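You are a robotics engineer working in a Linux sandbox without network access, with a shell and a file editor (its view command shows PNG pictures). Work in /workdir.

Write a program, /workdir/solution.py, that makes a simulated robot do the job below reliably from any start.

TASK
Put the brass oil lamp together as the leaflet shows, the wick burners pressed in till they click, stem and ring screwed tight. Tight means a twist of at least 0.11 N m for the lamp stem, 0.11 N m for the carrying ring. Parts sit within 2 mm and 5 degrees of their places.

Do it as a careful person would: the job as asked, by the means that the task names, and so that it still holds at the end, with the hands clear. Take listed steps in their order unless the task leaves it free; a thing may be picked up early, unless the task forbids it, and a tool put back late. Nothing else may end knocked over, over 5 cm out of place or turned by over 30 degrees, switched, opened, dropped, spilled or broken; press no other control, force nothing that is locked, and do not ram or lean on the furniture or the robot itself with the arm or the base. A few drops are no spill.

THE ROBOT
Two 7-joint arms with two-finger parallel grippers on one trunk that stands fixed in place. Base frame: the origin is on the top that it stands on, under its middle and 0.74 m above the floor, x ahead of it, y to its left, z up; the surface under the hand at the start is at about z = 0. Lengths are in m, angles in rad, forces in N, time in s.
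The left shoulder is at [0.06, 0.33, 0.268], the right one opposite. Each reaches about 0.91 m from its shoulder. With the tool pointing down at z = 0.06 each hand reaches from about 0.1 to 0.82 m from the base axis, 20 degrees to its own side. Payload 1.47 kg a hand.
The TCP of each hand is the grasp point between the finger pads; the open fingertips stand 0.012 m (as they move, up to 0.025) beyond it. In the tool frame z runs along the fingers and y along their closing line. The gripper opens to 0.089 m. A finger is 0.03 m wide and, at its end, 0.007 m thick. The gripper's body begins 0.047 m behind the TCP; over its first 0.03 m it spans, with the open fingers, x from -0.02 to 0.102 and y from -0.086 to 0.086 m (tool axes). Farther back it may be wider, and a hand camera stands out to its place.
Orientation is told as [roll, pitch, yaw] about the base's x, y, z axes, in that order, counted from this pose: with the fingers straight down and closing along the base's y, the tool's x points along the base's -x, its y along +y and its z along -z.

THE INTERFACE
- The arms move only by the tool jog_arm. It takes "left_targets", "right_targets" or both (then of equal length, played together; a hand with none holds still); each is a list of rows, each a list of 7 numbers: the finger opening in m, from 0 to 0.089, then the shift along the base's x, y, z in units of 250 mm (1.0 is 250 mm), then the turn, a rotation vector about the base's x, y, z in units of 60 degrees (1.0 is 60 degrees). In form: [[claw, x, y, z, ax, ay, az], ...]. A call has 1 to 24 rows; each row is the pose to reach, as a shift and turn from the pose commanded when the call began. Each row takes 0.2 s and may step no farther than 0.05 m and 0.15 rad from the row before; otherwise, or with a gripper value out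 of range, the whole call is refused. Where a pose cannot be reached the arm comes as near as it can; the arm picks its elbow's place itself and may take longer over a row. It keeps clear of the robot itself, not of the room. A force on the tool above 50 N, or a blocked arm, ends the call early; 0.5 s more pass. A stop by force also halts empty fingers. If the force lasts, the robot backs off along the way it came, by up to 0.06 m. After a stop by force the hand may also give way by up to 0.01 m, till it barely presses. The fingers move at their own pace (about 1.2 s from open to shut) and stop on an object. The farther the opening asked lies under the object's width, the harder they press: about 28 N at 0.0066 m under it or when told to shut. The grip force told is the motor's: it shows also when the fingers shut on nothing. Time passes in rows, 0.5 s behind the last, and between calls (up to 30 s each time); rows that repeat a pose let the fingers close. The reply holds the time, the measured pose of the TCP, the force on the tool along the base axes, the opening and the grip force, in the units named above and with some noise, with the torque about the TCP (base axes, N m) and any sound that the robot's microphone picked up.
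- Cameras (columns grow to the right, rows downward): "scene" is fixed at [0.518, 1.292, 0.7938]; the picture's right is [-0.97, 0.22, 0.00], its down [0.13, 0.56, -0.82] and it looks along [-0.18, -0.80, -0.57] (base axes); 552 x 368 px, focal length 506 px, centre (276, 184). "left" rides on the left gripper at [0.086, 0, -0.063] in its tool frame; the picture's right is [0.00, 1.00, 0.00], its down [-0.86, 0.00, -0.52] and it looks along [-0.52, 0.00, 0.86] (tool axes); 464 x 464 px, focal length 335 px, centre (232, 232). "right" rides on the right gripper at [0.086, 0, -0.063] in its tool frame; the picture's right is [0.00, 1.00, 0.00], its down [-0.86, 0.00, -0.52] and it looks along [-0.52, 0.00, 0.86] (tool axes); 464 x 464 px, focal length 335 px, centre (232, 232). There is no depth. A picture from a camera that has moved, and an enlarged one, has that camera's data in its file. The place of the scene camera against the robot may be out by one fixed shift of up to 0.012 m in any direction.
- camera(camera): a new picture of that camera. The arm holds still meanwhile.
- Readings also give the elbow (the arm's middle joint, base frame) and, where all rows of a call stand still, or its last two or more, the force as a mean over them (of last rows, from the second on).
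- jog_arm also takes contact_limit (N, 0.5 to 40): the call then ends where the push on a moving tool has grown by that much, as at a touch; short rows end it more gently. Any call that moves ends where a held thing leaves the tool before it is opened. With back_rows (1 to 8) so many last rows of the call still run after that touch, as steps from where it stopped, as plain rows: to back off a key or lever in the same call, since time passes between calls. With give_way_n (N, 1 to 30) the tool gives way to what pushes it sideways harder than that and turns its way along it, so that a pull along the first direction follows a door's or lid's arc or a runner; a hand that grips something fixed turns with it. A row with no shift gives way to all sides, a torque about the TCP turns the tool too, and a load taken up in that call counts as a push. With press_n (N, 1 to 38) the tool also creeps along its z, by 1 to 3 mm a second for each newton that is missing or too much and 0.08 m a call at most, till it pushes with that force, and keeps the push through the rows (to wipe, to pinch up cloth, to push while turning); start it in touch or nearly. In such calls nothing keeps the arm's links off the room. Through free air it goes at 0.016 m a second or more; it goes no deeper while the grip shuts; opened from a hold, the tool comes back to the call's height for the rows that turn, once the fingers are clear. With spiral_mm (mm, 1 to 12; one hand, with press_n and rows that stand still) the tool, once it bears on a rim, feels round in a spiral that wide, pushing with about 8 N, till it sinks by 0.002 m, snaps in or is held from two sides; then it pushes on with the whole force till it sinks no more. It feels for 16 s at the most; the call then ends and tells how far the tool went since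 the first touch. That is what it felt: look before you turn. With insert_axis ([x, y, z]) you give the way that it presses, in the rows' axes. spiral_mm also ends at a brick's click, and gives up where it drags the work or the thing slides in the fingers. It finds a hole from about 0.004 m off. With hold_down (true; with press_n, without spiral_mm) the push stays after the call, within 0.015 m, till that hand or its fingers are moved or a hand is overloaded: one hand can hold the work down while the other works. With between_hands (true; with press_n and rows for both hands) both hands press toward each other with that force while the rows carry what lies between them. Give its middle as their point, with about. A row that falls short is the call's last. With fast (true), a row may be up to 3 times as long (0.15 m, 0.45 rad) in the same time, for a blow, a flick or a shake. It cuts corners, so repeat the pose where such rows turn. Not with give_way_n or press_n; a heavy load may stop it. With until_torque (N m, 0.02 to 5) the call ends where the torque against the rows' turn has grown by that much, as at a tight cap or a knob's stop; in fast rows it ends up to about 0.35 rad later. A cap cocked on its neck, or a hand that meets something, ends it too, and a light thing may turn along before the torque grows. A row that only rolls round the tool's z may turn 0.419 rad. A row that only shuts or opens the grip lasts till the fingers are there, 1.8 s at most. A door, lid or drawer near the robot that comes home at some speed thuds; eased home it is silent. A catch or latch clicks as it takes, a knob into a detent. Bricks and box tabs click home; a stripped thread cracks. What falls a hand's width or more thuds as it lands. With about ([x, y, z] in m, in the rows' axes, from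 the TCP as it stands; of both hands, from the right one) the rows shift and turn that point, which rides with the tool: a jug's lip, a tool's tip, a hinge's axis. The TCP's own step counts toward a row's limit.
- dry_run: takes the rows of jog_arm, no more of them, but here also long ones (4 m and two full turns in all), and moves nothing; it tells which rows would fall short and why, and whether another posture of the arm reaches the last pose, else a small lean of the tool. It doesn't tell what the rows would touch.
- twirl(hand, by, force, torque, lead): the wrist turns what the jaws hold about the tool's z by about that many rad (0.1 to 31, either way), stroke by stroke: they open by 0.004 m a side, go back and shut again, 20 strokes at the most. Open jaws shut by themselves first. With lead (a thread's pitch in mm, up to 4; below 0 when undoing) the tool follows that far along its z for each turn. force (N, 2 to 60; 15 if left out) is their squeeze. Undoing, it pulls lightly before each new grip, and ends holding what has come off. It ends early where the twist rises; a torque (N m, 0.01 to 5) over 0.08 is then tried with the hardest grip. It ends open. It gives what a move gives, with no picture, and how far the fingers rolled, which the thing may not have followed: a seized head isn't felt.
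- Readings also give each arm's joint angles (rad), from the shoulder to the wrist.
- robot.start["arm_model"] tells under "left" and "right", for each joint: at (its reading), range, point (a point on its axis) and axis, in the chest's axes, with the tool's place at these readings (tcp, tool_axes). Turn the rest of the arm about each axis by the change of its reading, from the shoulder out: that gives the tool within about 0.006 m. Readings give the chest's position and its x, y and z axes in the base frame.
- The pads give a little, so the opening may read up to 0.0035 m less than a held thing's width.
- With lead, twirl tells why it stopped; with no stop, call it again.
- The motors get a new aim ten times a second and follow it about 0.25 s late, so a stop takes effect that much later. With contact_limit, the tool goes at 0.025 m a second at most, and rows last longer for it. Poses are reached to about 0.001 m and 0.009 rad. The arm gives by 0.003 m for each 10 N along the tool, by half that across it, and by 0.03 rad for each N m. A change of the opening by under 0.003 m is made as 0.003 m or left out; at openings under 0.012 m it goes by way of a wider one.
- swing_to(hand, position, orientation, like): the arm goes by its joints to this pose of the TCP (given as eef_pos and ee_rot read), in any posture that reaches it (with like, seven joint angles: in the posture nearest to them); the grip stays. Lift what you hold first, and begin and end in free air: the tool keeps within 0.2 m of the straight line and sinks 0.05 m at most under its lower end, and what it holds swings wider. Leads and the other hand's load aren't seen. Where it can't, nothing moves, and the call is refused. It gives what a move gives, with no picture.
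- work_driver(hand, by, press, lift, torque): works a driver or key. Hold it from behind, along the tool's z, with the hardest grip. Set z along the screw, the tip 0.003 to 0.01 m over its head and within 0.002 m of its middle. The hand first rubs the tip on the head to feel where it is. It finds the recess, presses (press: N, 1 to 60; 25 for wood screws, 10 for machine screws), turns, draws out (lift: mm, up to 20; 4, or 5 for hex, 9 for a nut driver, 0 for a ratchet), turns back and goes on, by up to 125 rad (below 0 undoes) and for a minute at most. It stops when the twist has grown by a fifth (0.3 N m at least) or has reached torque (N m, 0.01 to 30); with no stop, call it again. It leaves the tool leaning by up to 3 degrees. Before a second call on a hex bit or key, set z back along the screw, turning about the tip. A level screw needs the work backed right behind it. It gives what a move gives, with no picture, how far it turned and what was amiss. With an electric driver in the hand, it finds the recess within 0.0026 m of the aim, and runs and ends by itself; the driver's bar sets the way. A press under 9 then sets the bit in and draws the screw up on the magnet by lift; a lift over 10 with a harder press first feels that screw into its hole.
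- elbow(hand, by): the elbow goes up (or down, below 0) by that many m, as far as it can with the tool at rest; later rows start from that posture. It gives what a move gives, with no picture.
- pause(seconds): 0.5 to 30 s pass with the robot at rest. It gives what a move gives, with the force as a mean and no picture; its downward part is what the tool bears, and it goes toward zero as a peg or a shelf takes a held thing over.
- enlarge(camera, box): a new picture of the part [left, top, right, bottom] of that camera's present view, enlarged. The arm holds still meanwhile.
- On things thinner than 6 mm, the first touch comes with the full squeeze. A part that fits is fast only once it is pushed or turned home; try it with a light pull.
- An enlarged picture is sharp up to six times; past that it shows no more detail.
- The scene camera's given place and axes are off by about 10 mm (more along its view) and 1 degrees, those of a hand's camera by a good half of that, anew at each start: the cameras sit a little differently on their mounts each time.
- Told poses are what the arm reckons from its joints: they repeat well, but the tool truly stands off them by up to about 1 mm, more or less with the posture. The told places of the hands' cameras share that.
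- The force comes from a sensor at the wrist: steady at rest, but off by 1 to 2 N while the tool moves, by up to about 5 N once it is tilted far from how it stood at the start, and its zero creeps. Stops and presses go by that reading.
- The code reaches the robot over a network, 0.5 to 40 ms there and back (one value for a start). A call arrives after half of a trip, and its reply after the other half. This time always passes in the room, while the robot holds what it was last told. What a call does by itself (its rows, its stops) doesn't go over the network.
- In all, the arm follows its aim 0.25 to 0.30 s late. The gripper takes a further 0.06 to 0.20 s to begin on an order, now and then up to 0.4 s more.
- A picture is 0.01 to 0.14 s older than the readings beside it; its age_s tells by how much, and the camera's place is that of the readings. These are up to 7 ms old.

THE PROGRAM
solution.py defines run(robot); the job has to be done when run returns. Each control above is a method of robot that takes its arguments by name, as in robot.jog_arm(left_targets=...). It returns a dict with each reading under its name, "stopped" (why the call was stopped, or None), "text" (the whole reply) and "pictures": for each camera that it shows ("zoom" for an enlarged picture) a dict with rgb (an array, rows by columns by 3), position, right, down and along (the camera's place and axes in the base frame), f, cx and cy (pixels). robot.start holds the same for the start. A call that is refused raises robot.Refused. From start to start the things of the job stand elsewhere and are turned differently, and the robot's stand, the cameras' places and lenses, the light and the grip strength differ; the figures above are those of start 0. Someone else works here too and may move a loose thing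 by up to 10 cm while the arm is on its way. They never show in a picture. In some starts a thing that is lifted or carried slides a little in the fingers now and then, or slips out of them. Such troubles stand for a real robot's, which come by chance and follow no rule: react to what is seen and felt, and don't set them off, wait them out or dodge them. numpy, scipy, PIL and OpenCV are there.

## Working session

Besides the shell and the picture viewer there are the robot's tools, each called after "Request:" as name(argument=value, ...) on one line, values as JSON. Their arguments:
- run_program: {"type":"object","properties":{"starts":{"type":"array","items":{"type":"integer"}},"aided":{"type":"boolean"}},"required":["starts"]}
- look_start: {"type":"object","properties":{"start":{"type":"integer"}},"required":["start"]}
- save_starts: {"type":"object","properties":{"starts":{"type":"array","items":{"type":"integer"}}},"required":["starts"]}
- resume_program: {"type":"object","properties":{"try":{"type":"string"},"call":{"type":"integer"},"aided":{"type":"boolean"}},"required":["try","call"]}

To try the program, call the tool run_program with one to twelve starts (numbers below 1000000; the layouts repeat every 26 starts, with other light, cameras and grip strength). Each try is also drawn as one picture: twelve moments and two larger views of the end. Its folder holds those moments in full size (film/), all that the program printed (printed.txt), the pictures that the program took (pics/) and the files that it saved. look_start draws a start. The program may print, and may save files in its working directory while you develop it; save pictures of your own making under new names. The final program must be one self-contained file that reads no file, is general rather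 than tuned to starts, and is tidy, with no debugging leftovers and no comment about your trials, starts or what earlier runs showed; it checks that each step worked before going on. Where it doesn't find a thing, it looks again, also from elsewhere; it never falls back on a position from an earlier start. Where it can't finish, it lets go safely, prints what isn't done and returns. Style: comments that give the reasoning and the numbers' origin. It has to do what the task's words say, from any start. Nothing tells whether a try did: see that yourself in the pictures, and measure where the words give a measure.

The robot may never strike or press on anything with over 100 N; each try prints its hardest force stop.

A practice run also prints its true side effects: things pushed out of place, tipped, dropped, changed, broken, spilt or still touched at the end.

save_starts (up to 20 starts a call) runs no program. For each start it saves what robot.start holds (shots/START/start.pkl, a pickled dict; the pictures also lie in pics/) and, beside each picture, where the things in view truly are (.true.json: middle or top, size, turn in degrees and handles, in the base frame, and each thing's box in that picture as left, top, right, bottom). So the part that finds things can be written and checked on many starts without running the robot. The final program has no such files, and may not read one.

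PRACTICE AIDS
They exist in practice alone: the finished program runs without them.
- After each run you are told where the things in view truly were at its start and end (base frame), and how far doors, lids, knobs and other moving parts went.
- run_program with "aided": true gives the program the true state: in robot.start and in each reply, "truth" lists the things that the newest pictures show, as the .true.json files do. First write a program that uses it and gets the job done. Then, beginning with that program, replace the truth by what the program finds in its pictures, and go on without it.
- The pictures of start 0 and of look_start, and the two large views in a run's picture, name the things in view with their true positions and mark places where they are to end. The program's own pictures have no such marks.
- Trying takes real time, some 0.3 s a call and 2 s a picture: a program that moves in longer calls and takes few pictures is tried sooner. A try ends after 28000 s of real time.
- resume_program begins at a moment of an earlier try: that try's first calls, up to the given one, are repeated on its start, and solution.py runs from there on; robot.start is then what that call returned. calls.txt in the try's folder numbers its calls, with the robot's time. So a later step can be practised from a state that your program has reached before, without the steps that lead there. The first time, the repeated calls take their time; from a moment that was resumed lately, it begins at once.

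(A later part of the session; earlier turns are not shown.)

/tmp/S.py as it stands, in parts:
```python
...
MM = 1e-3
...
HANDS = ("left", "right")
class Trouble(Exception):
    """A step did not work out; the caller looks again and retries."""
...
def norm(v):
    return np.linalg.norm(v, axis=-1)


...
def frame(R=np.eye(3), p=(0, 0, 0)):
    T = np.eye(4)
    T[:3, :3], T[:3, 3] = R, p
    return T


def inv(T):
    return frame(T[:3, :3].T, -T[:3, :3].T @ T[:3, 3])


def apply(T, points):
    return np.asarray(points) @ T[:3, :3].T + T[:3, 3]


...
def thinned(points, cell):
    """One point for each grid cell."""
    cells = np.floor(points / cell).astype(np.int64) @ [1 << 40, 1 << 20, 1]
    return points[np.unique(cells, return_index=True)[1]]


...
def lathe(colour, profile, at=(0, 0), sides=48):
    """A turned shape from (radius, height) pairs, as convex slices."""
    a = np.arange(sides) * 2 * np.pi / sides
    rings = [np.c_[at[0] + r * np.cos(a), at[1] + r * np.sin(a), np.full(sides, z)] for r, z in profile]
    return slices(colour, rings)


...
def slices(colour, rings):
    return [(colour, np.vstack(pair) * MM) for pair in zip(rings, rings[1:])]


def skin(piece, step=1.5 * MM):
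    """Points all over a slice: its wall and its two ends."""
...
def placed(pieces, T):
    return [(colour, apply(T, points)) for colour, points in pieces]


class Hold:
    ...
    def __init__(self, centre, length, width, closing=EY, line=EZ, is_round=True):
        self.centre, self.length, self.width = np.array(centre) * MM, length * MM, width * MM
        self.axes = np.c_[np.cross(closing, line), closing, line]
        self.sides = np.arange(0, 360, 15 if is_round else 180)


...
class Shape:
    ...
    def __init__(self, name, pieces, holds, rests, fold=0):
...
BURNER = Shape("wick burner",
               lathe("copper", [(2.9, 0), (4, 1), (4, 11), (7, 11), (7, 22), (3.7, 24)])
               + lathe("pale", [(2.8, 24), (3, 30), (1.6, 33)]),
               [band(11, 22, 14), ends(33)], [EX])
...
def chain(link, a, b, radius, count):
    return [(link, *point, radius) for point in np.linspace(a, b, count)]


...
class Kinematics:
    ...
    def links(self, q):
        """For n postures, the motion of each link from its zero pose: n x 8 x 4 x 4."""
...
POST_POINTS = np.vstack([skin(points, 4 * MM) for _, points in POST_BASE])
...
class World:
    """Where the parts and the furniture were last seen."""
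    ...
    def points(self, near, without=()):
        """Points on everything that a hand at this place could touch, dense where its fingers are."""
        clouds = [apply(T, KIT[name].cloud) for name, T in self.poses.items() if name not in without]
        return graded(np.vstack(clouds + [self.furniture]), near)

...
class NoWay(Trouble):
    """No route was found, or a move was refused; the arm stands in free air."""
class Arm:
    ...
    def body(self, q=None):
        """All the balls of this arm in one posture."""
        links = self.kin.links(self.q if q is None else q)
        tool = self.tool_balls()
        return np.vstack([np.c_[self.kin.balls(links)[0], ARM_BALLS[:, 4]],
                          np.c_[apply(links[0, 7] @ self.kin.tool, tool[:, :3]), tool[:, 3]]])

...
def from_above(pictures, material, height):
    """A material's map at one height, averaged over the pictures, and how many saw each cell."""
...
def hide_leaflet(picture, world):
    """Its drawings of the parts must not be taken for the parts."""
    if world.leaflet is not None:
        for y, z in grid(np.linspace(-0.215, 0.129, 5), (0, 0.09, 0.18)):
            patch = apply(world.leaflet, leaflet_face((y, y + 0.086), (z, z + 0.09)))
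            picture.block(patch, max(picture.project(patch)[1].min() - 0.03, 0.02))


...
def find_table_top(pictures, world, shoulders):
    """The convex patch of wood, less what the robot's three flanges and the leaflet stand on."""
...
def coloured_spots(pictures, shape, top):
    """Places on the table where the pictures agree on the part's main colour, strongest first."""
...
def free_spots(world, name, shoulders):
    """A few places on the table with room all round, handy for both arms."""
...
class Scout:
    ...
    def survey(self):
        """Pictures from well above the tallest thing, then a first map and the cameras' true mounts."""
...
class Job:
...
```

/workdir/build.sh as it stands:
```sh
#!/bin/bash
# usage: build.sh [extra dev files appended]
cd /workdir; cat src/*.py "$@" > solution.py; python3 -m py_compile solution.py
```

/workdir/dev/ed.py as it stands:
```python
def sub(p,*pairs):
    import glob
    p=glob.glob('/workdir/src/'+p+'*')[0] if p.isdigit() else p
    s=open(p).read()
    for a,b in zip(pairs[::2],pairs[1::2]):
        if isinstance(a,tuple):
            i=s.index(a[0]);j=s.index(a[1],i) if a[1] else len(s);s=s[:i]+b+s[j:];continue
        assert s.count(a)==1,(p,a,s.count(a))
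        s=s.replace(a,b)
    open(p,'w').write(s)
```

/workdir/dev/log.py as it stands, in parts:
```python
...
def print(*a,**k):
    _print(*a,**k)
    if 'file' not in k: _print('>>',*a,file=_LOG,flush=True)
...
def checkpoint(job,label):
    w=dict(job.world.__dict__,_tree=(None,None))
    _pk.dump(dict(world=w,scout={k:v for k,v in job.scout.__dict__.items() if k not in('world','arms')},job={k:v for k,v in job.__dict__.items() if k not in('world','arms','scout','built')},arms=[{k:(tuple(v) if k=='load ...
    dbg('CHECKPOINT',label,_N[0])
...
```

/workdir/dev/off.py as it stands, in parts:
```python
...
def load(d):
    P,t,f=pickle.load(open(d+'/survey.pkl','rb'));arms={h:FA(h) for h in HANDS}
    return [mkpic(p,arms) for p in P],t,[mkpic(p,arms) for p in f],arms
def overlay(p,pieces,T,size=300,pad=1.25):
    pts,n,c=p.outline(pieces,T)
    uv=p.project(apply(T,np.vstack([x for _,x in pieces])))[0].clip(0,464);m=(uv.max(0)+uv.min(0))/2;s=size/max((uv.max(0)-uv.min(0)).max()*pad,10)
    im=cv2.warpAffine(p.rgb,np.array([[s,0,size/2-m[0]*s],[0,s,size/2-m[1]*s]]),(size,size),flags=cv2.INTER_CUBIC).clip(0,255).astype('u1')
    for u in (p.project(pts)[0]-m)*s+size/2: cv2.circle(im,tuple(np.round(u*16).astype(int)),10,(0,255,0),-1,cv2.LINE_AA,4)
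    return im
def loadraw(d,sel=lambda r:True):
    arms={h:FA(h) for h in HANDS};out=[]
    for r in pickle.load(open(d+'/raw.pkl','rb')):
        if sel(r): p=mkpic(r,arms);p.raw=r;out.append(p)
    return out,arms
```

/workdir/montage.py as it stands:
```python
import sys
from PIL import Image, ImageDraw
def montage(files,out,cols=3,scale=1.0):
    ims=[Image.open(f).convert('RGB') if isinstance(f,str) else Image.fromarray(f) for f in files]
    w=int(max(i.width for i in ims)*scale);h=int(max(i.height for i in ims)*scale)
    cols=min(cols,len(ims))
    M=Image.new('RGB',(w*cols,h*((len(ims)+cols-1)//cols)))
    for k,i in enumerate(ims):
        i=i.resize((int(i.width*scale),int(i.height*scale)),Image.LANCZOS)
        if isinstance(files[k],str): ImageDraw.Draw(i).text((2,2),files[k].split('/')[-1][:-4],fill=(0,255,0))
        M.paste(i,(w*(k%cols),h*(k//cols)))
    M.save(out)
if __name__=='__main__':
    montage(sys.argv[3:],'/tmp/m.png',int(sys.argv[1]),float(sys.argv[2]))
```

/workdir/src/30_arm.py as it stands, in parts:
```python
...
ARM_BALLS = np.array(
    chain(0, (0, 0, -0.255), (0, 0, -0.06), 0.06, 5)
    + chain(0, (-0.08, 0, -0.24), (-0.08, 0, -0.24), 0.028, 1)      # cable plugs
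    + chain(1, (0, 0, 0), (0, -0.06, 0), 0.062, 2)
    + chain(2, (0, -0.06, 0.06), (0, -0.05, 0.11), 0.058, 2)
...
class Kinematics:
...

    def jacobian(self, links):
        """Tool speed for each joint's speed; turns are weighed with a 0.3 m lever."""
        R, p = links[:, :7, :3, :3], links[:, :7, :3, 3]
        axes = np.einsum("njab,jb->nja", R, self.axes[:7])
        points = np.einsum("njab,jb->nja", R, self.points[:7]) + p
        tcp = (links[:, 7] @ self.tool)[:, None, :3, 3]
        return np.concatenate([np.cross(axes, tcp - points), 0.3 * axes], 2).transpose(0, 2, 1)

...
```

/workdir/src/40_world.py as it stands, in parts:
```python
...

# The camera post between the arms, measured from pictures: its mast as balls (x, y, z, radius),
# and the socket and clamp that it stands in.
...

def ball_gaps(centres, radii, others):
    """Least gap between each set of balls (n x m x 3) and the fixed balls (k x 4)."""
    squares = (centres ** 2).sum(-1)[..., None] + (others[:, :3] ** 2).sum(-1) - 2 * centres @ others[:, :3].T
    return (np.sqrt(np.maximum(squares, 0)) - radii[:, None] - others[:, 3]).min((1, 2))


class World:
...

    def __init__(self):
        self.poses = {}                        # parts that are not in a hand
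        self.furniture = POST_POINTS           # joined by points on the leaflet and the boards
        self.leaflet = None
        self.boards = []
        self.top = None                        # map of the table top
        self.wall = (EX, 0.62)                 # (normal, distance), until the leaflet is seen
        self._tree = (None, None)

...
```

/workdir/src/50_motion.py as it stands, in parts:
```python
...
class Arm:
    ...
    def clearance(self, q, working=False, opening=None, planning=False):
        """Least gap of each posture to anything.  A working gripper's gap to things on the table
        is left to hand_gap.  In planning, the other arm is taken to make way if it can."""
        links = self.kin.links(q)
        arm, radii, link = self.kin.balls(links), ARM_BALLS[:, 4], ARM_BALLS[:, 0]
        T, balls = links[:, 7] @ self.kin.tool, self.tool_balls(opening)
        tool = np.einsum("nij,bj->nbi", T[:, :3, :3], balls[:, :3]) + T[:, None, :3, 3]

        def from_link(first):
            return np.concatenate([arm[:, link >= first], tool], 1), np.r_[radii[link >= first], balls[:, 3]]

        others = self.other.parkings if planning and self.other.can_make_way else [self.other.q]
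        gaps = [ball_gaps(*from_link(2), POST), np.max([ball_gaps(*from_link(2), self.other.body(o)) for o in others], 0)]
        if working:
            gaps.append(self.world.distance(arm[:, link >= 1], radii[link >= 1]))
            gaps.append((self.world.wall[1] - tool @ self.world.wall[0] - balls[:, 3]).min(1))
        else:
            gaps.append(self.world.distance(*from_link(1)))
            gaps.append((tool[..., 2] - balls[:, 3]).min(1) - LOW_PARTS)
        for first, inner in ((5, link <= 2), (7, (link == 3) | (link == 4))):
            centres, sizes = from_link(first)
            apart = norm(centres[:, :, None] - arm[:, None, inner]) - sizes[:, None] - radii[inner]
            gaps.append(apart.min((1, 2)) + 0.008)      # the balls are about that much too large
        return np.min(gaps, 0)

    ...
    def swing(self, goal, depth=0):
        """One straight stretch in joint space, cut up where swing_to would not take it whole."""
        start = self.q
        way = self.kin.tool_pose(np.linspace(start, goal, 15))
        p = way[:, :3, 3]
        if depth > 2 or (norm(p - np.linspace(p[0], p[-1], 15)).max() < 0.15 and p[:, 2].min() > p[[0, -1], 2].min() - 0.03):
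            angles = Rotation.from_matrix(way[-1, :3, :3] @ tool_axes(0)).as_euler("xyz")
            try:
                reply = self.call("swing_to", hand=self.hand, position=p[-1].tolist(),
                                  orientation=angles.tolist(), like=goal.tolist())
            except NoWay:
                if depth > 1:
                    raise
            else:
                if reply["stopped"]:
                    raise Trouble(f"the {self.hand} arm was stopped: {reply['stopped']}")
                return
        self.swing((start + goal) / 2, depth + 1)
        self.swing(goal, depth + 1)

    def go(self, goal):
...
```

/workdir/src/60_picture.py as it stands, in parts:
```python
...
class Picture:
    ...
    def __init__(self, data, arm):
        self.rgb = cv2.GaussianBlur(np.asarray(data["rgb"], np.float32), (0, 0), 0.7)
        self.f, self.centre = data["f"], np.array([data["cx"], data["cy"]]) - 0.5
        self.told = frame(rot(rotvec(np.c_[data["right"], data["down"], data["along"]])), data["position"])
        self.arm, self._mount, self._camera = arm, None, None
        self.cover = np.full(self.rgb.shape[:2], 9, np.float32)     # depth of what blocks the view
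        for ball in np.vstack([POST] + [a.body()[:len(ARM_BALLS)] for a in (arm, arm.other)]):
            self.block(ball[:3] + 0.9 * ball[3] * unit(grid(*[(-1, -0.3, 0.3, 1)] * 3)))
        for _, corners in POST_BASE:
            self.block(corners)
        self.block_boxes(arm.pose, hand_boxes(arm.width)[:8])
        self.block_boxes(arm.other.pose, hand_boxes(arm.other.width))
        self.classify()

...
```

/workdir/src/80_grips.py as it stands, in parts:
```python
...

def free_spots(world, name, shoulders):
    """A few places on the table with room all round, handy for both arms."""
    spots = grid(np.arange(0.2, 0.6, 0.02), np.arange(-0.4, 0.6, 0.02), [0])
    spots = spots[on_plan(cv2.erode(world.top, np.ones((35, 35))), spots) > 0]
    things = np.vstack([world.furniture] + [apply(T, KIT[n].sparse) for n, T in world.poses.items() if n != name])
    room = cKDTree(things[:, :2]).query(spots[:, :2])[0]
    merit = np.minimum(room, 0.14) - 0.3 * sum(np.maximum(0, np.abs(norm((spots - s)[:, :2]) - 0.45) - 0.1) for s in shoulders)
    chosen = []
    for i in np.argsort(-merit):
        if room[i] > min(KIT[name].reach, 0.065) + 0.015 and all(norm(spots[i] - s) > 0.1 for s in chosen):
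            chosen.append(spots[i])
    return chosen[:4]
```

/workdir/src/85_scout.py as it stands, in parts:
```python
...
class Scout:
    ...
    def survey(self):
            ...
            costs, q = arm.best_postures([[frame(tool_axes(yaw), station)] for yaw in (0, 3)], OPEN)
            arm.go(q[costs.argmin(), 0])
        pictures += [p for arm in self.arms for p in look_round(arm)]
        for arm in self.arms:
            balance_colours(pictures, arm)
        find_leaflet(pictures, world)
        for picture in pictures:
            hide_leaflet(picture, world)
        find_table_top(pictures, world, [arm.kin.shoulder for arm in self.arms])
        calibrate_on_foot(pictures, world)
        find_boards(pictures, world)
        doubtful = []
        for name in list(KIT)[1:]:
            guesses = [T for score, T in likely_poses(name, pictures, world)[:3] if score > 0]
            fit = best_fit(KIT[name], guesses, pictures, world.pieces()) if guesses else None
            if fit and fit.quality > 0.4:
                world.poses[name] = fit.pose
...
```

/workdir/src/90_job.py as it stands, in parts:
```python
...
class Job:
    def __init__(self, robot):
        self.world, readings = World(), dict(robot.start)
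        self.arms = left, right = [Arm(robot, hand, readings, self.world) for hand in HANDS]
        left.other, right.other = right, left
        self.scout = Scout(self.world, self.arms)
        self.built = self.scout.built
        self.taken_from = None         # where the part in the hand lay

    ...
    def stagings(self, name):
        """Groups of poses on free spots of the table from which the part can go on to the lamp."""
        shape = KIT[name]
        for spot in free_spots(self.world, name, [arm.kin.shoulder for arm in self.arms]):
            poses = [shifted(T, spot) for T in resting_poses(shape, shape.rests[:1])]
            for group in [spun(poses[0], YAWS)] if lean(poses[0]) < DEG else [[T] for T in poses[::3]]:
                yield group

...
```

```bash
cd /workdir && cat src/70_finding.py; cat dev/off.py | head -50; cat tools_dump.py
```

```text
# ---------------------------------------------------------------- finding things on the table

CELL = 4 * MM
PLAN_X, PLAN_Y = np.arange(-0.25, 0.95, CELL), np.arange(-0.85, 0.9, CELL)     # all that the arms reach
PLAN = grid(PLAN_X, PLAN_Y, [0]).reshape(len(PLAN_X), len(PLAN_Y), 3)

# Shares of a model's outline that lie on edges: a plain match, and the least that is believed.
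SURE, CREDIBLE = 0.8, 0.7

# The two peg boards: size, and pegs from the middle with x toward the wall.
BOARDS = [((0.123, 0.160, 0.010), [(0.024, -0.040), (-0.036, 0.047), (-0.036, -0.039), (0.024, 0.047)]),
          ((0.142, 0.190, 0.016), [(0.019, 0.040), (0.027, -0.066)])]
PEG = skin(lathe("board", [(3.8, 0), (3.8, 14)], sides=8)[0][1], 3 * MM)


def balance_colours(pictures, arm):
    """Sets the camera's gains so that the table before the robot has its usual colour."""
    own = [p for p in pictures if p.arm is arm]
    table = grid(np.arange(0.1, 0.45, 0.01), np.arange(-0.3, 0.5, 0.01), [0])
    seen = [sample(p.rgb, p.project(table)[0])[p.sees(table) & (unit(p.told[:3, 3] - table)[:, 2] > 0.8)] for p in own]
    red, yellow = np.median(chroma(np.vstack(seen)), axis=1)
    arm.white = np.exp(np.clip([0.185 - red, 0, yellow - 0.115], -0.2, 0.2)).astype(np.float32)
    for picture in own:
        picture.classify()


def from_above(pictures, material, height):
    """A material's map at one height, averaged over the pictures, and how many saw each cell."""
    total, count = np.zeros((2,) + PLAN.shape[:2], np.float32)
    for picture in pictures:
        uv, depth = picture.project(PLAN + height * EZ)
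        steep = picture.told[2, 3] - height > 0.35 * depth
        seen = steep & (depth > 0.03) & (sample(picture.cover, np.round(uv)) > depth)
        total += seen * sample(picture.maps[material], uv)
        count += seen
    return total / np.maximum(count, 1), count


def on_plan(image, points):
    return sample(image, (points[..., 1::-1] - PLAN[0, 0, 1::-1]) / CELL)


def best_placement(layers, yaws):
    """The pose on the table at which the weighted points of each layer (map, points, weight) sum highest."""
    best = (-np.inf, None)
    half = int(max(norm(points).max() for _, points, _ in layers) / CELL) + 2
    for yaw in yaws:
        score = 0
        for image, points, weight in layers:
            kernel = np.zeros((2 * half + 1,) * 2, np.float32)
            cells = np.round(points @ rot(EZ * yaw).T / CELL).astype(int) + half
            np.add.at(kernel, (cells[:, 0], cells[:, 1]), weight / len(points))
            score = score + cv2.filter2D(image, -1, kernel, borderType=cv2.BORDER_CONSTANT)
        if score.max() > best[0]:
            best = (score.max(), frame(rot(EZ * yaw), PLAN.reshape(-1, 3)[score.argmax()]))
    return best


def leaflet_face(across, heights):
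    """Points on the A3 leaflet, which leans back by 27 degrees from the middle of its lower edge."""
    points = grid([0], across, heights)
    return points + 0.51 * points[:, 2:] * EX


def find_leaflet(pictures, world):
    """A pale sheet 0.42 m wide, with the table showing before it and beside it."""
    layers = []
    for height in (0.012, 0.08):
        pale, wood = (from_above(pictures, material, height)[0] for material in ("pale", "wood"))
        face = leaflet_face(np.linspace(-0.2, 0.2, 60), [height])
        layers += [(pale - wood, face, 1), (wood - pale, leaflet_face([-0.235, -0.22, 0.22, 0.235], [height]), 0.6)]
        if height < 0.05:
            layers.append((wood - pale, face - 0.02 * EX, 1))
    score, T = best_placement(layers, np.arange(0, 360, 3) * DEG)
    if score < 2:
        raise Trouble("the leaflet was not found")
    world.leaflet = T
    across = np.linspace(-0.215, 0.215, 50)
    stand = grid(np.linspace(0, 0.19, 20), across, [0.003])
    world.furniture = np.vstack([POST_POINTS, apply(T, leaflet_face(across, np.linspace(0, 0.27, 36))), apply(T, stand)])
    world.wall = (T[:3, 0], apply(T, 0.2 * EX) @ T[:3, 0])


def hide_leaflet(picture, world):
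    """Its drawings of the parts must not be taken for the parts."""
    if world.leaflet is not None:
        for y, z in grid(np.linspace(-0.215, 0.129, 5), (0, 0.09, 0.18)):
            patch = apply(world.leaflet, leaflet_face((y, y + 0.086), (z, z + 0.09)))
            picture.block(patch, max(picture.project(patch)[1].min() - 0.03, 0.02))


def find_boards(pictures, world):
    facing = heading(world.leaflet[:3, 0])
    for size, pegs in BOARDS[::-1]:
        board = from_above(pictures, "board", size[2])[0]
        brass = from_above(pictures, "brass", size[2])[0]
        half = np.array(size[:2]) / 2
        patch = grid(*(np.arange(-h - 0.016, h + 0.016, CELL / 2) for h in half), [0])
        beyond = (np.abs(patch[:, :2]) - half).max(1)
        taken = np.zeros(board.shape, np.float32)
        for other, T in world.boards:
            taken += (np.abs(apply(inv(T), PLAN)[..., :2]) < np.array(other[:2]) / 2).all(-1)
        layers = [(board - brass - taken, patch[beyond < 0], 1), (board - brass, patch[beyond > 0], -1)]
        score, T = best_placement(layers, facing + np.arange(-90, 90, 2) * DEG)
        if score > 0.25:
            top = grid(*((-h, h) for h in half), [size[2]])
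            T = refine([Fit([("board", top)], T, ON_TABLE)], pictures, (6, 4, 3)).pose
            world.boards.append((size, T))
            surface = grid(*(np.linspace(-h, h, int(h / 0.00075)) for h in half), [size[2]])
            posts = [thinned(PEG, 2 * MM) + (x, y, size[2]) for x, y in pegs]
            world.furniture = np.vstack([world.furniture, apply(T, np.vstack([surface] + posts))])
            if T[:3, 0] @ world.leaflet[:3, 0] > np.cos(15 * DEG):      # the boards lie square to the wall
                world.wall = (T[:3, 0], apply(world.leaflet, 0.21 * EX) @ T[:3, 0])


def support_height(world, point):
    return max([size[2] for size, T in world.boards
                if (np.abs(apply(inv(T), point)[:2]) < np.array(size[:2]) / 2).all()] + [0.0])


def find_table_top(pictures, world, shoulders):
    """The convex patch of wood, less what the robot's three flanges and the leaflet stand on."""
    wood = cv2.morphologyEx((from_above(pictures, "wood", 0)[0] > 0.6).astype(np.uint8), cv2.MORPH_OPEN, np.ones((7, 7)))
    labels = ndimage.label(wood)[0]
    top = np.zeros(wood.shape, np.uint8)
    fill_hull(top, np.argwhere(labels == np.bincount(labels[labels > 0]).argmax())[:, ::-1], 1)
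    for flange in shoulders + [np.zeros(3)]:
        top[norm((PLAN - flange)[..., :2]) < 0.06] = 0
    behind, across, _ = np.moveaxis(apply(inv(world.leaflet), PLAN), -1, 0)
    top[((behind > 0) & (np.abs(across) < 0.215)) | (PLAN @ world.wall[0] > world.wall[1] + 0.03)] = 0
    world.top = top


def coloured_spots(pictures, shape, top):
    """Places on the table where the pictures agree on the part's main colour, strongest first."""
    colour = "dull copper" if shape is BURNER else "blue" if shape is BEAD else "brass"
    strength = 0
    for height in (0.007,) if shape is BURNER else (0.008, 0.02, 0.033):
        share, count = from_above(pictures, colour, height)
        strength = np.maximum(strength, cv2.GaussianBlur(share * count / (count + 0.5), (0, 0), 1.2) * top)
    peaks = (strength == ndimage.maximum_filter(strength, 9)) & (strength > 0.12)
    spots = []
    for spot in PLAN[peaks][np.argsort(-strength[peaks])]:
        if all(norm(spot - s) > max(0.02, 0.5 * min(shape.reach, 0.07)) for s in spots):
            spots.append(spot)
    return spots


def telling_views(pictures, point, count):
    """The sharpest pictures of a point, from differing directions."""
    round_it = point + grid(*[(-0.025, 0, 0.025)] * 2, [0])
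    merit = {p: p.sees(round_it).mean() ** 3 * p.f / norm(p.told[:3, 3] - point) for p in pictures if p.sees(point)}
    chosen = []
    while merit and len(chosen) < count:
        chosen.append(max(merit, key=merit.get))
        ray = unit(chosen[-1].told[:3, 3] - point)
        merit = {p: m * min(1, 0.3 + 1.5 * norm(unit(p.told[:3, 3] - point) - ray))
                 for p, m in merit.items() if p is not chosen[-1]}
    return chosen


def likely_poses(name, pictures, world):
    """(score, pose) at each spot of the part's colour that no other part explains, best first."""
    shape, others = KIT[name], world.pieces([name])
    known = np.vstack([apply(T, KIT[n].sparse) for n, T in world.poses.items() if n != name] + [9 * EX])
    spots = [s for s in coloured_spots(pictures, shape, world.top) if norm(known[:, :2] - s[:2]).min() > 0.004]
    guesses = []
    for spot in spots[:30 if shape is FOOT else 16]:
        views = telling_views(pictures, spot + 0.015 * EZ, 3)
        if views:
            guesses += match(shape, views, spot, min(0.8 * shape.reach, 0.045), others, shape.rests)[:3]
    return sorted(guesses, key=lambda g: -g[0])


def best_fit(shape, poses, pictures, others):
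    fits = [refine([Fit(shape.pieces, T, ANYHOW, others)], telling_views(pictures, apply(T, shape.middle), 5))
            for T in poses]
    return max(fits, key=lambda fit: fit.quality)


def squared_up(shape, T):
    """Of the poses that look alike, the one with a level y axis, and the bead's z upward."""
    if shape.fold:
        return T
    axis = -T[:3, 2] if shape is BEAD and T[2, 2] < 0 else T[:3, 2]
    R = rot(EZ * heading(axis)) @ rot(EY * np.arccos(np.clip(axis[2], -1, 1)))
    return frame(R, apply(T, shape.middle) - R @ shape.middle)


def settle(shape, fit, pictures, world):
    """Pictures from above tell height and tilt poorly.  So a part is taken to lie flat on the table
    or a board wherever that suits them as well as the free fit does."""
    T = squared_up(shape, fit.pose)
    middle, up = apply(T, shape.middle), T[2, :3]
    for rest in shape.rests:
        spins = np.arange(shape.fold) * 2 * np.pi / shape.fold if shape.fold else [heading(up) - heading(rest)]
        turn = min((least_turn(T[:3, :3] @ rot(EZ * spin) @ rest, EZ) for spin in spins), key=norm)
        flat = turned(T, turn, middle)
        drop = apply(flat, shape.corners)[:, 2].min() - support_height(world, middle)
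        if norm(turn) < 25 * DEG and abs(drop) < 5 * MM:
            rested = refine([Fit(shape.pieces, shifted(flat, -drop * EZ), ON_TABLE, fit.others)], pictures)
            if rested.quality > fit.quality - 0.03:
                return rested
    fit.pose = T
    return fit


def recognise(name, guess, pictures, world):
    """The best fit near the guessed pose: as guessed, else lying as usual, else any way up."""
    shape, others = KIT[name], world.pieces([name])
    best = best_fit(shape, [guess], pictures, others)
    for rests in (shape.rests, any_way_up(shape)):
        if best.quality < SURE:
            spot = apply(guess, shape.middle)
            found = match(shape, pictures[-3:], spot, 0.6 * min(shape.reach, 0.05), others, rests)
            best = max(best, best_fit(shape, [T for _, T in found[:6]], pictures, others), key=lambda fit: fit.quality)
    return settle(shape, best, pictures, world)


def calibrate_on_foot(pictures, world):
    """The foot is large enough to be found while the cameras' mounts are still 10 mm off."""
    score, T = max(likely_poses("foot", pictures, world), key=lambda g: g[0], default=(0, None))
    if score < 0.4:
        raise Trouble("the lamp foot was not found")
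    fit = Fit(FOOT.pieces, frame(p=np.r_[T[:2, 3], 0]), ON_TABLE)
    world.poses["foot"] = refine([fit], pictures, (16, 12, 8, 5, 3, 2, 1.5), calibrate=True).pose

import glob,pickle,sys,time,types
sys.path.insert(0,'/workdir')
from montage import montage
exec(''.join(open(f).read() for f in sorted(glob.glob('/workdir/src/*.py'))))
np.set_printoptions(precision=2,suppress=True,linewidth=200)
class FA:
    def __init__(s,h): s.hand=h;s.mount=np.zeros(6);s.white=np.ones(3,np.float32);s.other=types.SimpleNamespace(body=lambda:s._b[len(POST)+len(ARM_BALLS):],pose=frame(p=(0,0,5)),width=0.05)
    def body(s): return s._b[len(POST):]
def mkpic(p,arms):
    a=arms[p['hand']];a.pose=p['tool'];a.width=p['opening'];a._b=p['robot_balls'];T=p['told']
    if 'opose' in p: a.other.pose=p['opose'];a.other.width=p['owidth'];a.mount=p['mount'];a.white=p['white']
    r=Picture(dict(rgb=p['rgb'],f=p['f'],cx=p['centre'][0]+.5,cy=p['centre'][1]+.5,right=T[:3,0],down=T[:3,1],along=T[:3,2],position=T[:3,3]),a)
    if 'opose' not in p:
        for b in a._b[len(POST)+2*len(ARM_BALLS):]: r.block(b[:3]+0.9*b[3]*unit(grid(*[(-1,-.3,.3,1)]*3)))
    return r
def load(d):
    P,t,f=pickle.load(open(d+'/survey.pkl','rb'));arms={h:FA(h) for h in HANDS}
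    return [mkpic(p,arms) for p in P],t,[mkpic(p,arms) for p in f],arms
def overlay(p,pieces,T,size=300,pad=1.25):
    pts,n,c=p.outline(pieces,T)
    uv=p.project(apply(T,np.vstack([x for _,x in pieces])))[0].clip(0,464);m=(uv.max(0)+uv.min(0))/2;s=size/max((uv.max(0)-uv.min(0)).max()*pad,10)
    im=cv2.warpAffine(p.rgb,np.array([[s,0,size/2-m[0]*s],[0,s,size/2-m[1]*s]]),(size,size),flags=cv2.INTER_CUBIC).clip(0,255).astype('u1')
    for u in (p.project(pts)[0]-m)*s+size/2: cv2.circle(im,tuple(np.round(u*16).astype(int)),10,(0,255,0),-1,cv2.LINE_AA,4)
    return im
def loadraw(d,sel=lambda r:True):
    arms={h:FA(h) for h in HANDS};out=[]
    for r in pickle.load(open(d+'/raw.pkl','rb')):
        if sel(r): p=mkpic(r,arms);p.raw=r;out.append(p)
    return out,arms
import json,glob,pickle
import numpy as np
names=['lamp foot','lamp stem','leaflet','glazed bead','oil font','font lid','light shield','carrying ring','wick burner']
D={}
for s in range(26):
    T={}
    for c in ['scene','left','right']:
        for t in json.load(open(f'shots/{s}/pics/000_{c}.true.json'))['things']:
            T[(t['name'],tuple(t['centre']))]=t
    D[s]=T
print(set(k[0] for s in D for k in D[s]))
for n in names[:-1]:
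    print(n)
    o=[]
    for s in D:
        for k,t in D[s].items():
            if k[0]==n: o.append(f"{s}:{','.join(str(int(round(x*1000))) for x in t['centre'])} y{int(t['yaw'])} t{t['tilt']}")
    print(' | '.join(o))
print('burner')
print(' | '.join(f"{s}:"+' '.join(','.join(str(int(round(x*1000))) for x in t['centre'])+('' if t['tilt']==90 else 't%d'%t['tilt']) for k,t in D[s].items() if k[0]=='wick burner') for s in D))
```

View /workdir/runs/023_start12/film.png

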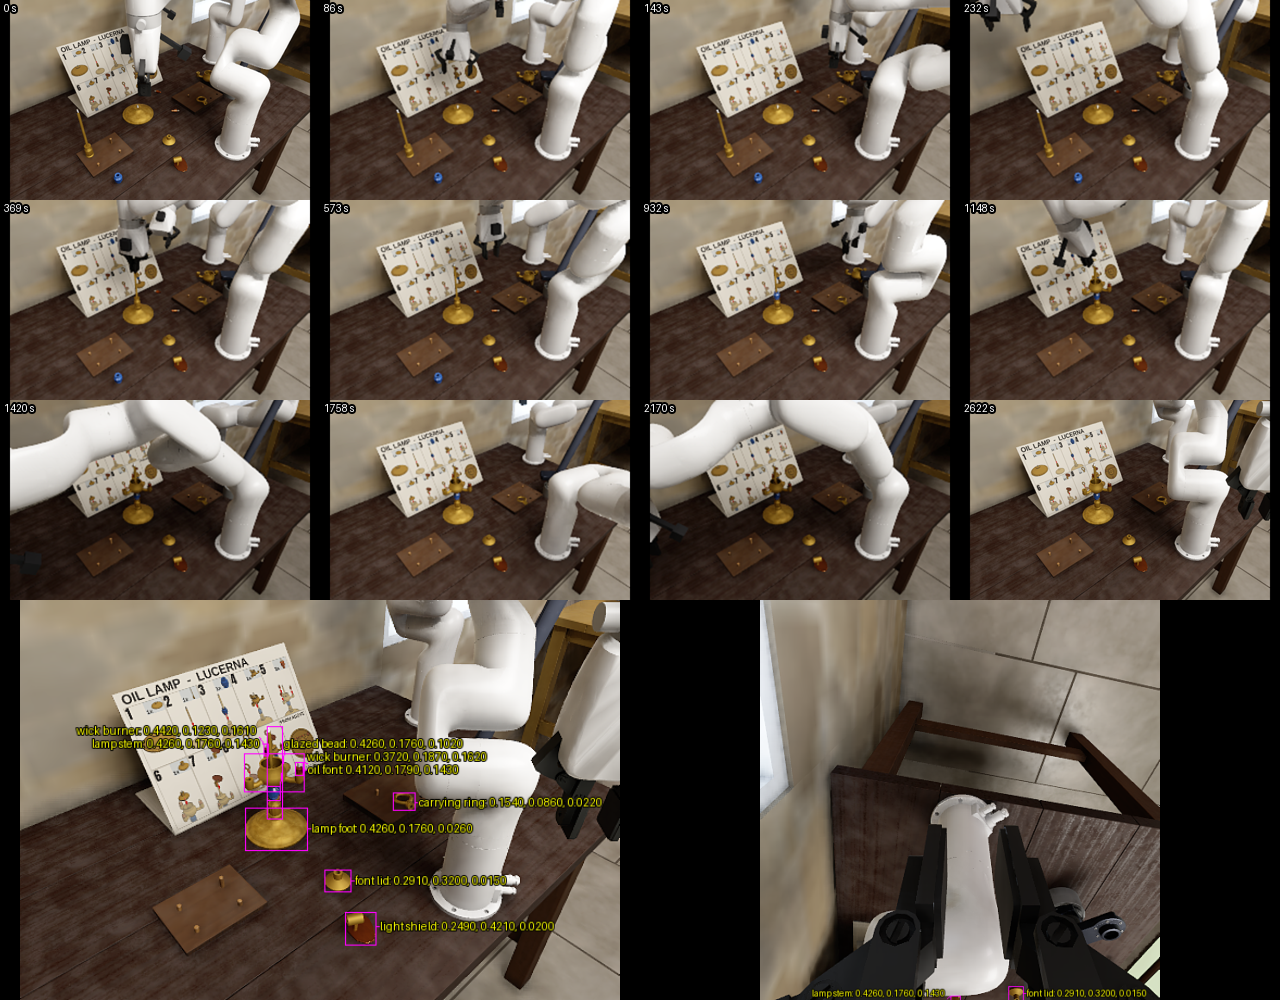

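```bash
cd /workdir && export OMP_NUM_THREADS=1 OPENBLAS_NUM_THREADS=1; ls -d runs/*/survey.pkl | tr '\n' ' ' | sed 's/runs\///g; s/\/survey.pkl//g'; echo; cat dev/t7.py; cat dev/t5.py; grep -n "recognise\|>>" runs/023_start12/log.txt | head -8 | cut -c1-150
```

```text
008_start0 008_start19 008_start24 008_start3 008_start8 008_start9 
# offline planning test on the close-up runs
exec(open('dev/off.py').read())
SEAT=dict(stem=.04,bead=.086,font=.118,lid=.162,shield=.192,ring=.240)
for d in sys.argv[1:]:
    st=pickle.load(open(f"shots/{d.split('start')[1]}/start.pkl",'rb'));w=World();rd=dict(st)
    w.__dict__.update(pickle.load(open(d+'/world.pkl','rb')))
    arms=L,R=[Arm(types.SimpleNamespace(start=st),h,rd,w) for h in HANDS];L.other=R;R.other=L
    for a in arms: a.choose_parkings()
    print(d,[np.array(a.parkings)[:,0] for a in arms]);c=np.r_[w.poses['foot'][:2,3],0];cups=list(CUPS)
    for n in ['stem','bead','font','burner 1','burner 2','burner 3','lid','shield','ring']:
        if n not in w.poses: continue
        yaws=np.arange(0,360,15)*DEG
        if n=='shield': yaws=heading(w.poses['font'][:3,0])+np.arange(3)*120*DEG
        pl=[apply(w.poses['font'],u)-EZ*.006 for u in cups] if 'burner' in n else [c+EZ*SEAT[n]]
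        goals=[frame(rot(EZ*y),p) for p in pl for y in yaws];t0=time.time()
        p=plan_transfer(arms,w,n,w.poses[n],goals,0.04 if n=='stem' or 'burner' in n else .276-SEAT[n],n=='stem')
        if p and p.cost<2: pass
        elif p:
            T=w.poses[n]@inv(p.grip);G=p.goal@inv(p.grip);g=[x for x in KIT[n].holds if x.width==p.width][0]
            print(f" {n} {time.time()-t0:.0f}s c{p.cost:.1f} {p.arm.hand[0]} w{p.width*1e3:.0f} pitch {np.arcsin(T[2,0])/DEG:.0f}>{np.arcsin(G[2,0])/DEG:.0f} roll {np.arcsin(T[2,1])/DEG:.0f}",apply(p.grip,g.centre)[::2]*1e3,end=';')
        else:
            ch=grip_choices(w,n,w.poses[n],goals,False)[:400]
            print(f' {n} NONE',w.poses[n][:3,3],len(ch),ch and [(a.hand[0],[int(np.isfinite(a.best_postures([upward(X@inv(x[1]),.05) for x in ch for X in [w.poses[n] if k else x[3]]],.03)[0]).sum()) for k in (1,0)]) for a in arms],end=';')
        if not p:
            for a in arms:
                q,o=a.kin.postures([w.poses[n]@inv(x[1]) for x in ch[::3]]+[np.eye(4)],a.q)
                if len(q): r=a.clearance(q,True,.03,True);i=np.argsort(-r)[:2];print('room',r[i]*1e3,'strain',a.kin.strain(q)[i],end=';')
        w.poses[n]=p.goal if p else goals[0]
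        if 'burner' in n: cups.pop(int(np.argmin([norm(x-w.poses[n][:3,3]) for x in pl])))
    print()
exec(open('dev/off.py').read())
for d in sys.argv[1:]:
    A,arms=loadraw(d);P=A[:20];w=World();t0=time.time()
    G={}
    for p in A:
        t=p.raw.get('of')
        if t and t['name']!='fingers': G.setdefault((t['name'],tuple(t['centre']),t['tilt']),[]).append(p)
    for a in arms.values(): balance_colours(P,a)
    for p in A: p.classify()
    find_leaflet(P,w)
    for p in A: hide_leaflet(p,w)
    find_table_top(P,w,[np.array([.06,y,0]) for y in(.33,-.33)]);calibrate_on_foot(P,w)
    F=[v for k,v in G.items() if k[0]=='lamp foot'][0]
    w.poses['foot']=refine([Fit(FOOT.pieces,w.poses['foot'],ON_TABLE)],P+F,calibrate=True).pose
    find_boards(P,w)
    print(d,round(time.time()-t0),[a.mount*[1e3,1e3,1e3,57,57,57] for a in arms.values()])
    for n in list(KIT)[1:]:
        sh=KIT[n];t0=time.time();g=likely_poses(n,P,w);t1=time.time()
        k=min([k for k in G if k[0]==sh.name],key=lambda k:norm(apply(g[0][1],sh.middle)-k[1]))
        wrong=max([s for s,T in g if all(norm(apply(T,sh.middle)-kk[1])>0.04 for kk in G if kk[0]==sh.name)],default=0)
        f0=best_fit(sh,[T for _,T in g[:1]],P,w.pieces())
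        f=recognise(n,f0.pose,G[k][:2],w);w.poses[n]=f.pose
        c=apply(f.pose,(sh.corners.max(0)+sh.corners.min(0))/2)
        print(f"  {n} s{g[0][0]:.2f}/{wrong:.2f} q{f0.quality:.2f}>{f.quality:.2f} {np.round((c-k[1])*1e3,1)} t{lean(f.pose)/DEG:.0f}/{k[2]}",end='')
    print()
    pickle.dump(w.__dict__,open(d+'/world.pkl','wb'))
152:  :: recognise stem q0.87 [0.92 0.81] [562.4 407.6  10.6] lean0.2 yaw-118.0 [0s]
265:>> stem: the right arm was stopped: stopped (right hand): the arm was blocked (upper arm on something outside); the commanded pose is now the meas
275:>> stem: the right arm was stopped: stopped (right hand): the arm was blocked (hand on something outside); the commanded pose is now the measured 
281:  :: recognise foot q1.00 [0.99 1.  ] [426.7 176.9   0. ] lean0.0 yaw-122.7 [0s]
287:  :: recognise font q0.95 [0.99 0.91] [111.  -98.7  -0. ] lean0.0 yaw70.5 [0s]
293:  :: recognise shield q0.95 [1.  0.9] [271.4 429.3  31.4] lean90.0 yaw108.8 [0s]
298:  :: recognise lid q0.97 [1.   0.92] [290.9 320.4  -0. ] lean0.0 yaw-0.6 [0s]
304:  :: recognise ring q0.92 [0.86 1.  ] [141.4 113.1  23.6] lean95.6 yaw26.8 [0s]
```

```bash
cd /workdir && export OMP_NUM_THREADS=1 OPENBLAS_NUM_THREADS=1; cat > /tmp/a.py <<'E'
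exec(open('dev/off.py').read())
A,arms=loadraw('runs/023_start12',lambda r:668<r['n']<850 or r['n']<48)
w=World();w.__dict__.update(pickle.load(open('runs/023_start12/state_668.pkl','rb'))['world'])
for p in A:
    hide_leaflet(p,w)
    for i,c in enumerate('rgb'): p.maps[c]=np.ascontiguousarray(p.rgb[...,i])
im=np.dstack([from_above(A,c,0.007)[0] for c in 'rgb']);cu,n=from_above(A,'dull copper',.007)
im2=np.dstack([cu*600,w.top*60,n*20]).clip(0,255)
out=np.hstack([im.clip(0,160)*1.55,im2])[::-1,::-1].astype('u1')
cv2.imwrite('/tmp/m.png',cv2.resize(out,None,fx=1.8,fy=1.8)[...,::-1]);print(len(A),coloured_spots(A,BURNER,w.top)[:10])
E
python3 /tmp/a.py
```

```text
101 [array([0.24, 0.43, 0.  ]), array([0.25, 0.4 , 0.  ]), array([0.07, 0.25, 0.  ]), array([0.35, 0.02, 0.  ]), array([0.27, 0.15, 0.  ]), array([ 0.07, -0.1 ,  0.  ])]
```

View /tmp/m.png

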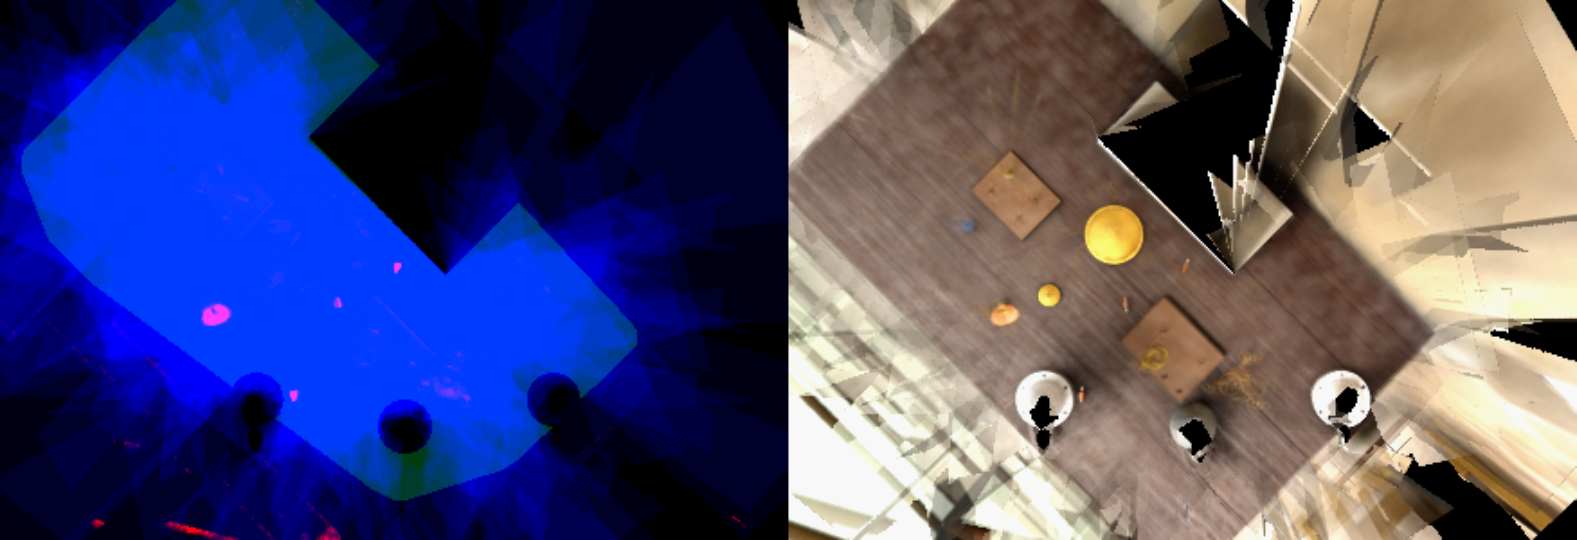

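```bash
cd /workdir && export OMP_NUM_THREADS=1 OPENBLAS_NUM_THREADS=1; cat > /tmp/a.py <<'E'
exec(open('dev/off.py').read())
def ok(r):
    T=r['told'];o=[]
    for y in (.33,-.33):
        l=apply(inv(T),np.array([[.06,y,0],[.06,y,.17],[-.04,y,0.02]]));uv=r['centre']+r['f']*l[:,:2]/l[:,2:]
        if (l[:,2]>0.1).all() and (uv>40).all() and (uv[:,0]<424).all() and (uv[:,1]<330).all() and norm(T[:2,3]-(.06,y))>0.25: o.append(y)
    r['y']=o;return o
A=[]
for s in (12,15,5,2): A+=loadraw(f'runs/023_start{s}',ok)[0]
A.sort(key=lambda p:-p.f/norm(p.told[:3,3]-(.06,p.raw['y'][0],0)))
print(len(A));ims=[]
B=lathe('x',[(63,0),(63,8),(50,16),(46,30),(46,155)])+slices('x',[np.array([(-40,-25,z),(-40,25,z),(-110,25,z),(-110,-25,z)]) for z in (15,50)])
for p in A[:24:3]:
    p.cover[:]=9;ims.append(overlay(p,B,frame(p=(.06,p.raw['y'][0],0)),370))
ims+= [ims[0]*0]*(8-len(ims))
cv2.imwrite('/tmp/m.png',np.vstack([np.hstack(ims[:4]),np.hstack(ims[4:])])[...,::-1])
E
python3 /tmp/a.py
```

```text
3
```

View /tmp/m.png

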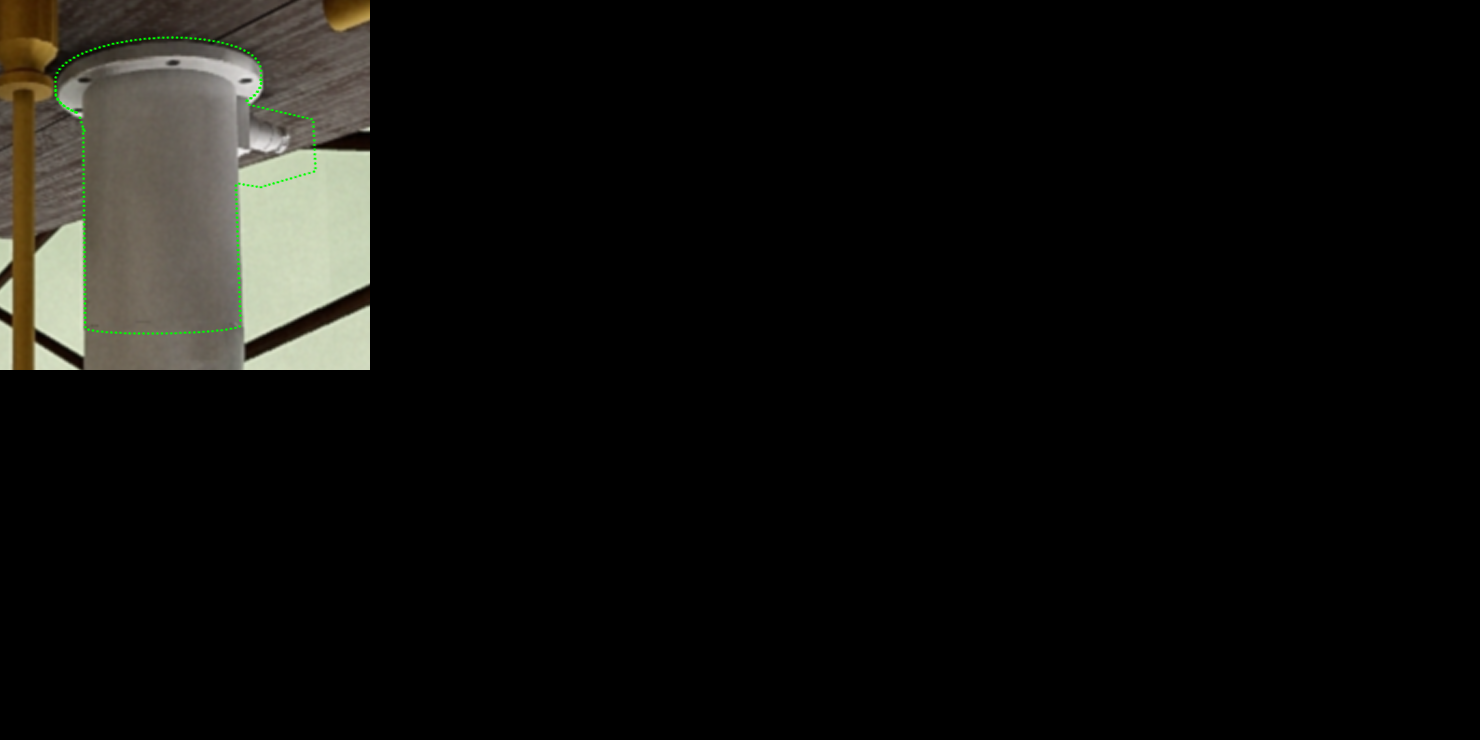

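```bash
cd /workdir && python3 - <<'E'
exec(open('dev/ed.py').read())
sub('30','''    chain(0, (0, 0, -0.255), (0, 0, -0.06), 0.06, 5)
    + chain(0, (-0.08, 0, -0.24), (-0.08, 0, -0.24), 0.028, 1)      # cable plugs
''','''    chain(0, (0, 0, -0.11), (0, 0, -0.065), 0.051, 2)
''','''    def jacobian(''','''    def elbow(self, links):
        return links[:, 3, :3] @ np.r_[self.points[3], 1]

    def jacobian(''')
sub('40',('# The camera post between','def ball_gaps'),'''def bar(back, half_width, fronts):
    """A block along x, from (x of its front, height) pairs."""
    return slices("steel", [np.array([(x, -half_width, z), (x, half_width, z), (back, half_width, z), (back, -half_width, z)])
                            for x, z in fronts])


# The robot's fixed parts, measured from pictures: the mast of the camera post as balls (x, y, z, radius),
# the socket and clamp that it stands in, and an arm's base with its cable plugs.
POST = np.array([(*p, 0.026) for p in np.linspace((-0.01, 0, 0.1), (-0.15, 0, 0.7), 18)] + [(-0.14, 0, 0.77, 0.08)])
POST_BASE = lathe("steel", [(50, 0), (50, 45), (36, 75)]) + bar(-130, 26, [(55, 45), (82, 106)])
ARM_BASE = lathe("steel", [(63, 0), (63, 8), (49, 135)]) + bar(-100, 25, [(-40, 10), (-40, 50)])


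''','''    def __init__(self):
        self.poses = {}                        # parts that are not in a hand
        self.furniture = POST_POINTS           # joined by points on the leaflet and the boards
''','''    def __init__(self, bases):
        self.poses = {}                        # parts that are not in a hand
        self.bases = bases                     # where the arms stand on the table
        self.stand = POST_BASE + [piece for base in bases for piece in placed(ARM_BASE, frame(p=base))]
        self.stand_points = thinned(np.vstack([skin(points, 4 * MM) for _, points in self.stand]), 3 * MM)
        self.furniture = self.stand_points     # joined by points on the leaflet and the boards
''')
sub('60','for _, corners in POST_BASE:','for _, corners in arm.world.stand:')
sub('70','np.vstack([POST_POINTS, apply','np.vstack([world.stand_points, apply','def find_table_top(pictures, world, shoulders):','def find_table_top(pictures, world):','in shoulders + [','in world.bases + [')
sub('80','def free_spots(world, name, shoulders):','def free_spots(world, name):','norm((spots - s)[:, :2]) - 0.45) - 0.1) for s in shoulders)','norm(spots - base) - 0.45) - 0.1) for base in world.bases)')
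sub('85','find_table_top(pictures, world, [arm.kin.shoulder for arm in self.arms])','find_table_top(pictures, world)')
sub('90','        self.world, readings = World(), dict(robot.start)\n','''        readings = dict(robot.start)
        self.world = World([np.add(readings["arm_model"][hand]["point"][0], readings["chest position"]) * (1, 1, 0)
                            for hand in HANDS])
''','free_spots(self.world, name, [arm.kin.shoulder for arm in self.arms])','free_spots(self.world, name)')
sub('50','''        if working:
''','''        # swing_to takes some other posture if the elbow would end more than 0.03 m under the TCP.
        gaps.append(self.kin.elbow(links)[:, 2] + 0.03 - T[:, 2, 3])
        if working:
''','''                    raise Trouble(f"the {self.hand} arm was stopped: {reply['stopped']}")
                return
''','''                    raise Trouble(f"the {self.hand} arm was stopped: {reply['stopped']}")
                if norm(self.body() - self.body(goal)).max() > 0.05:
                    raise NoWay(f"the {self.hand} arm took another posture")
                return
''')
sub('dev/log.py',"n=_N[0]),open(f'state_","n=_N[0],readings={k:v for k,v in job.arms[0].readings.items() if k!='pictures'}),open(f'state_")
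E
cat > dev/e7.py <<'E'
@guarded
def run(robot):
    job=Job(robot);job.scout.survey();checkpoint(job,'survey')
    T={}
    for r in RAW+[robot.start]:
        for t in r['truth'] or []: T[t['name'],tuple(np.round(t['centre'],2))]=t
    _pk.dump(T,open('truth.pkl','wb'))
E
./build.sh dev/log.py dev/e7.py; python3 dev/undef.py
```

```text
unused globals {'truth', 'run', 'restore', 'CUP_RADIUS', 'CUP_TOP', '_sys'}
unused methods []
unused attrs set()
```

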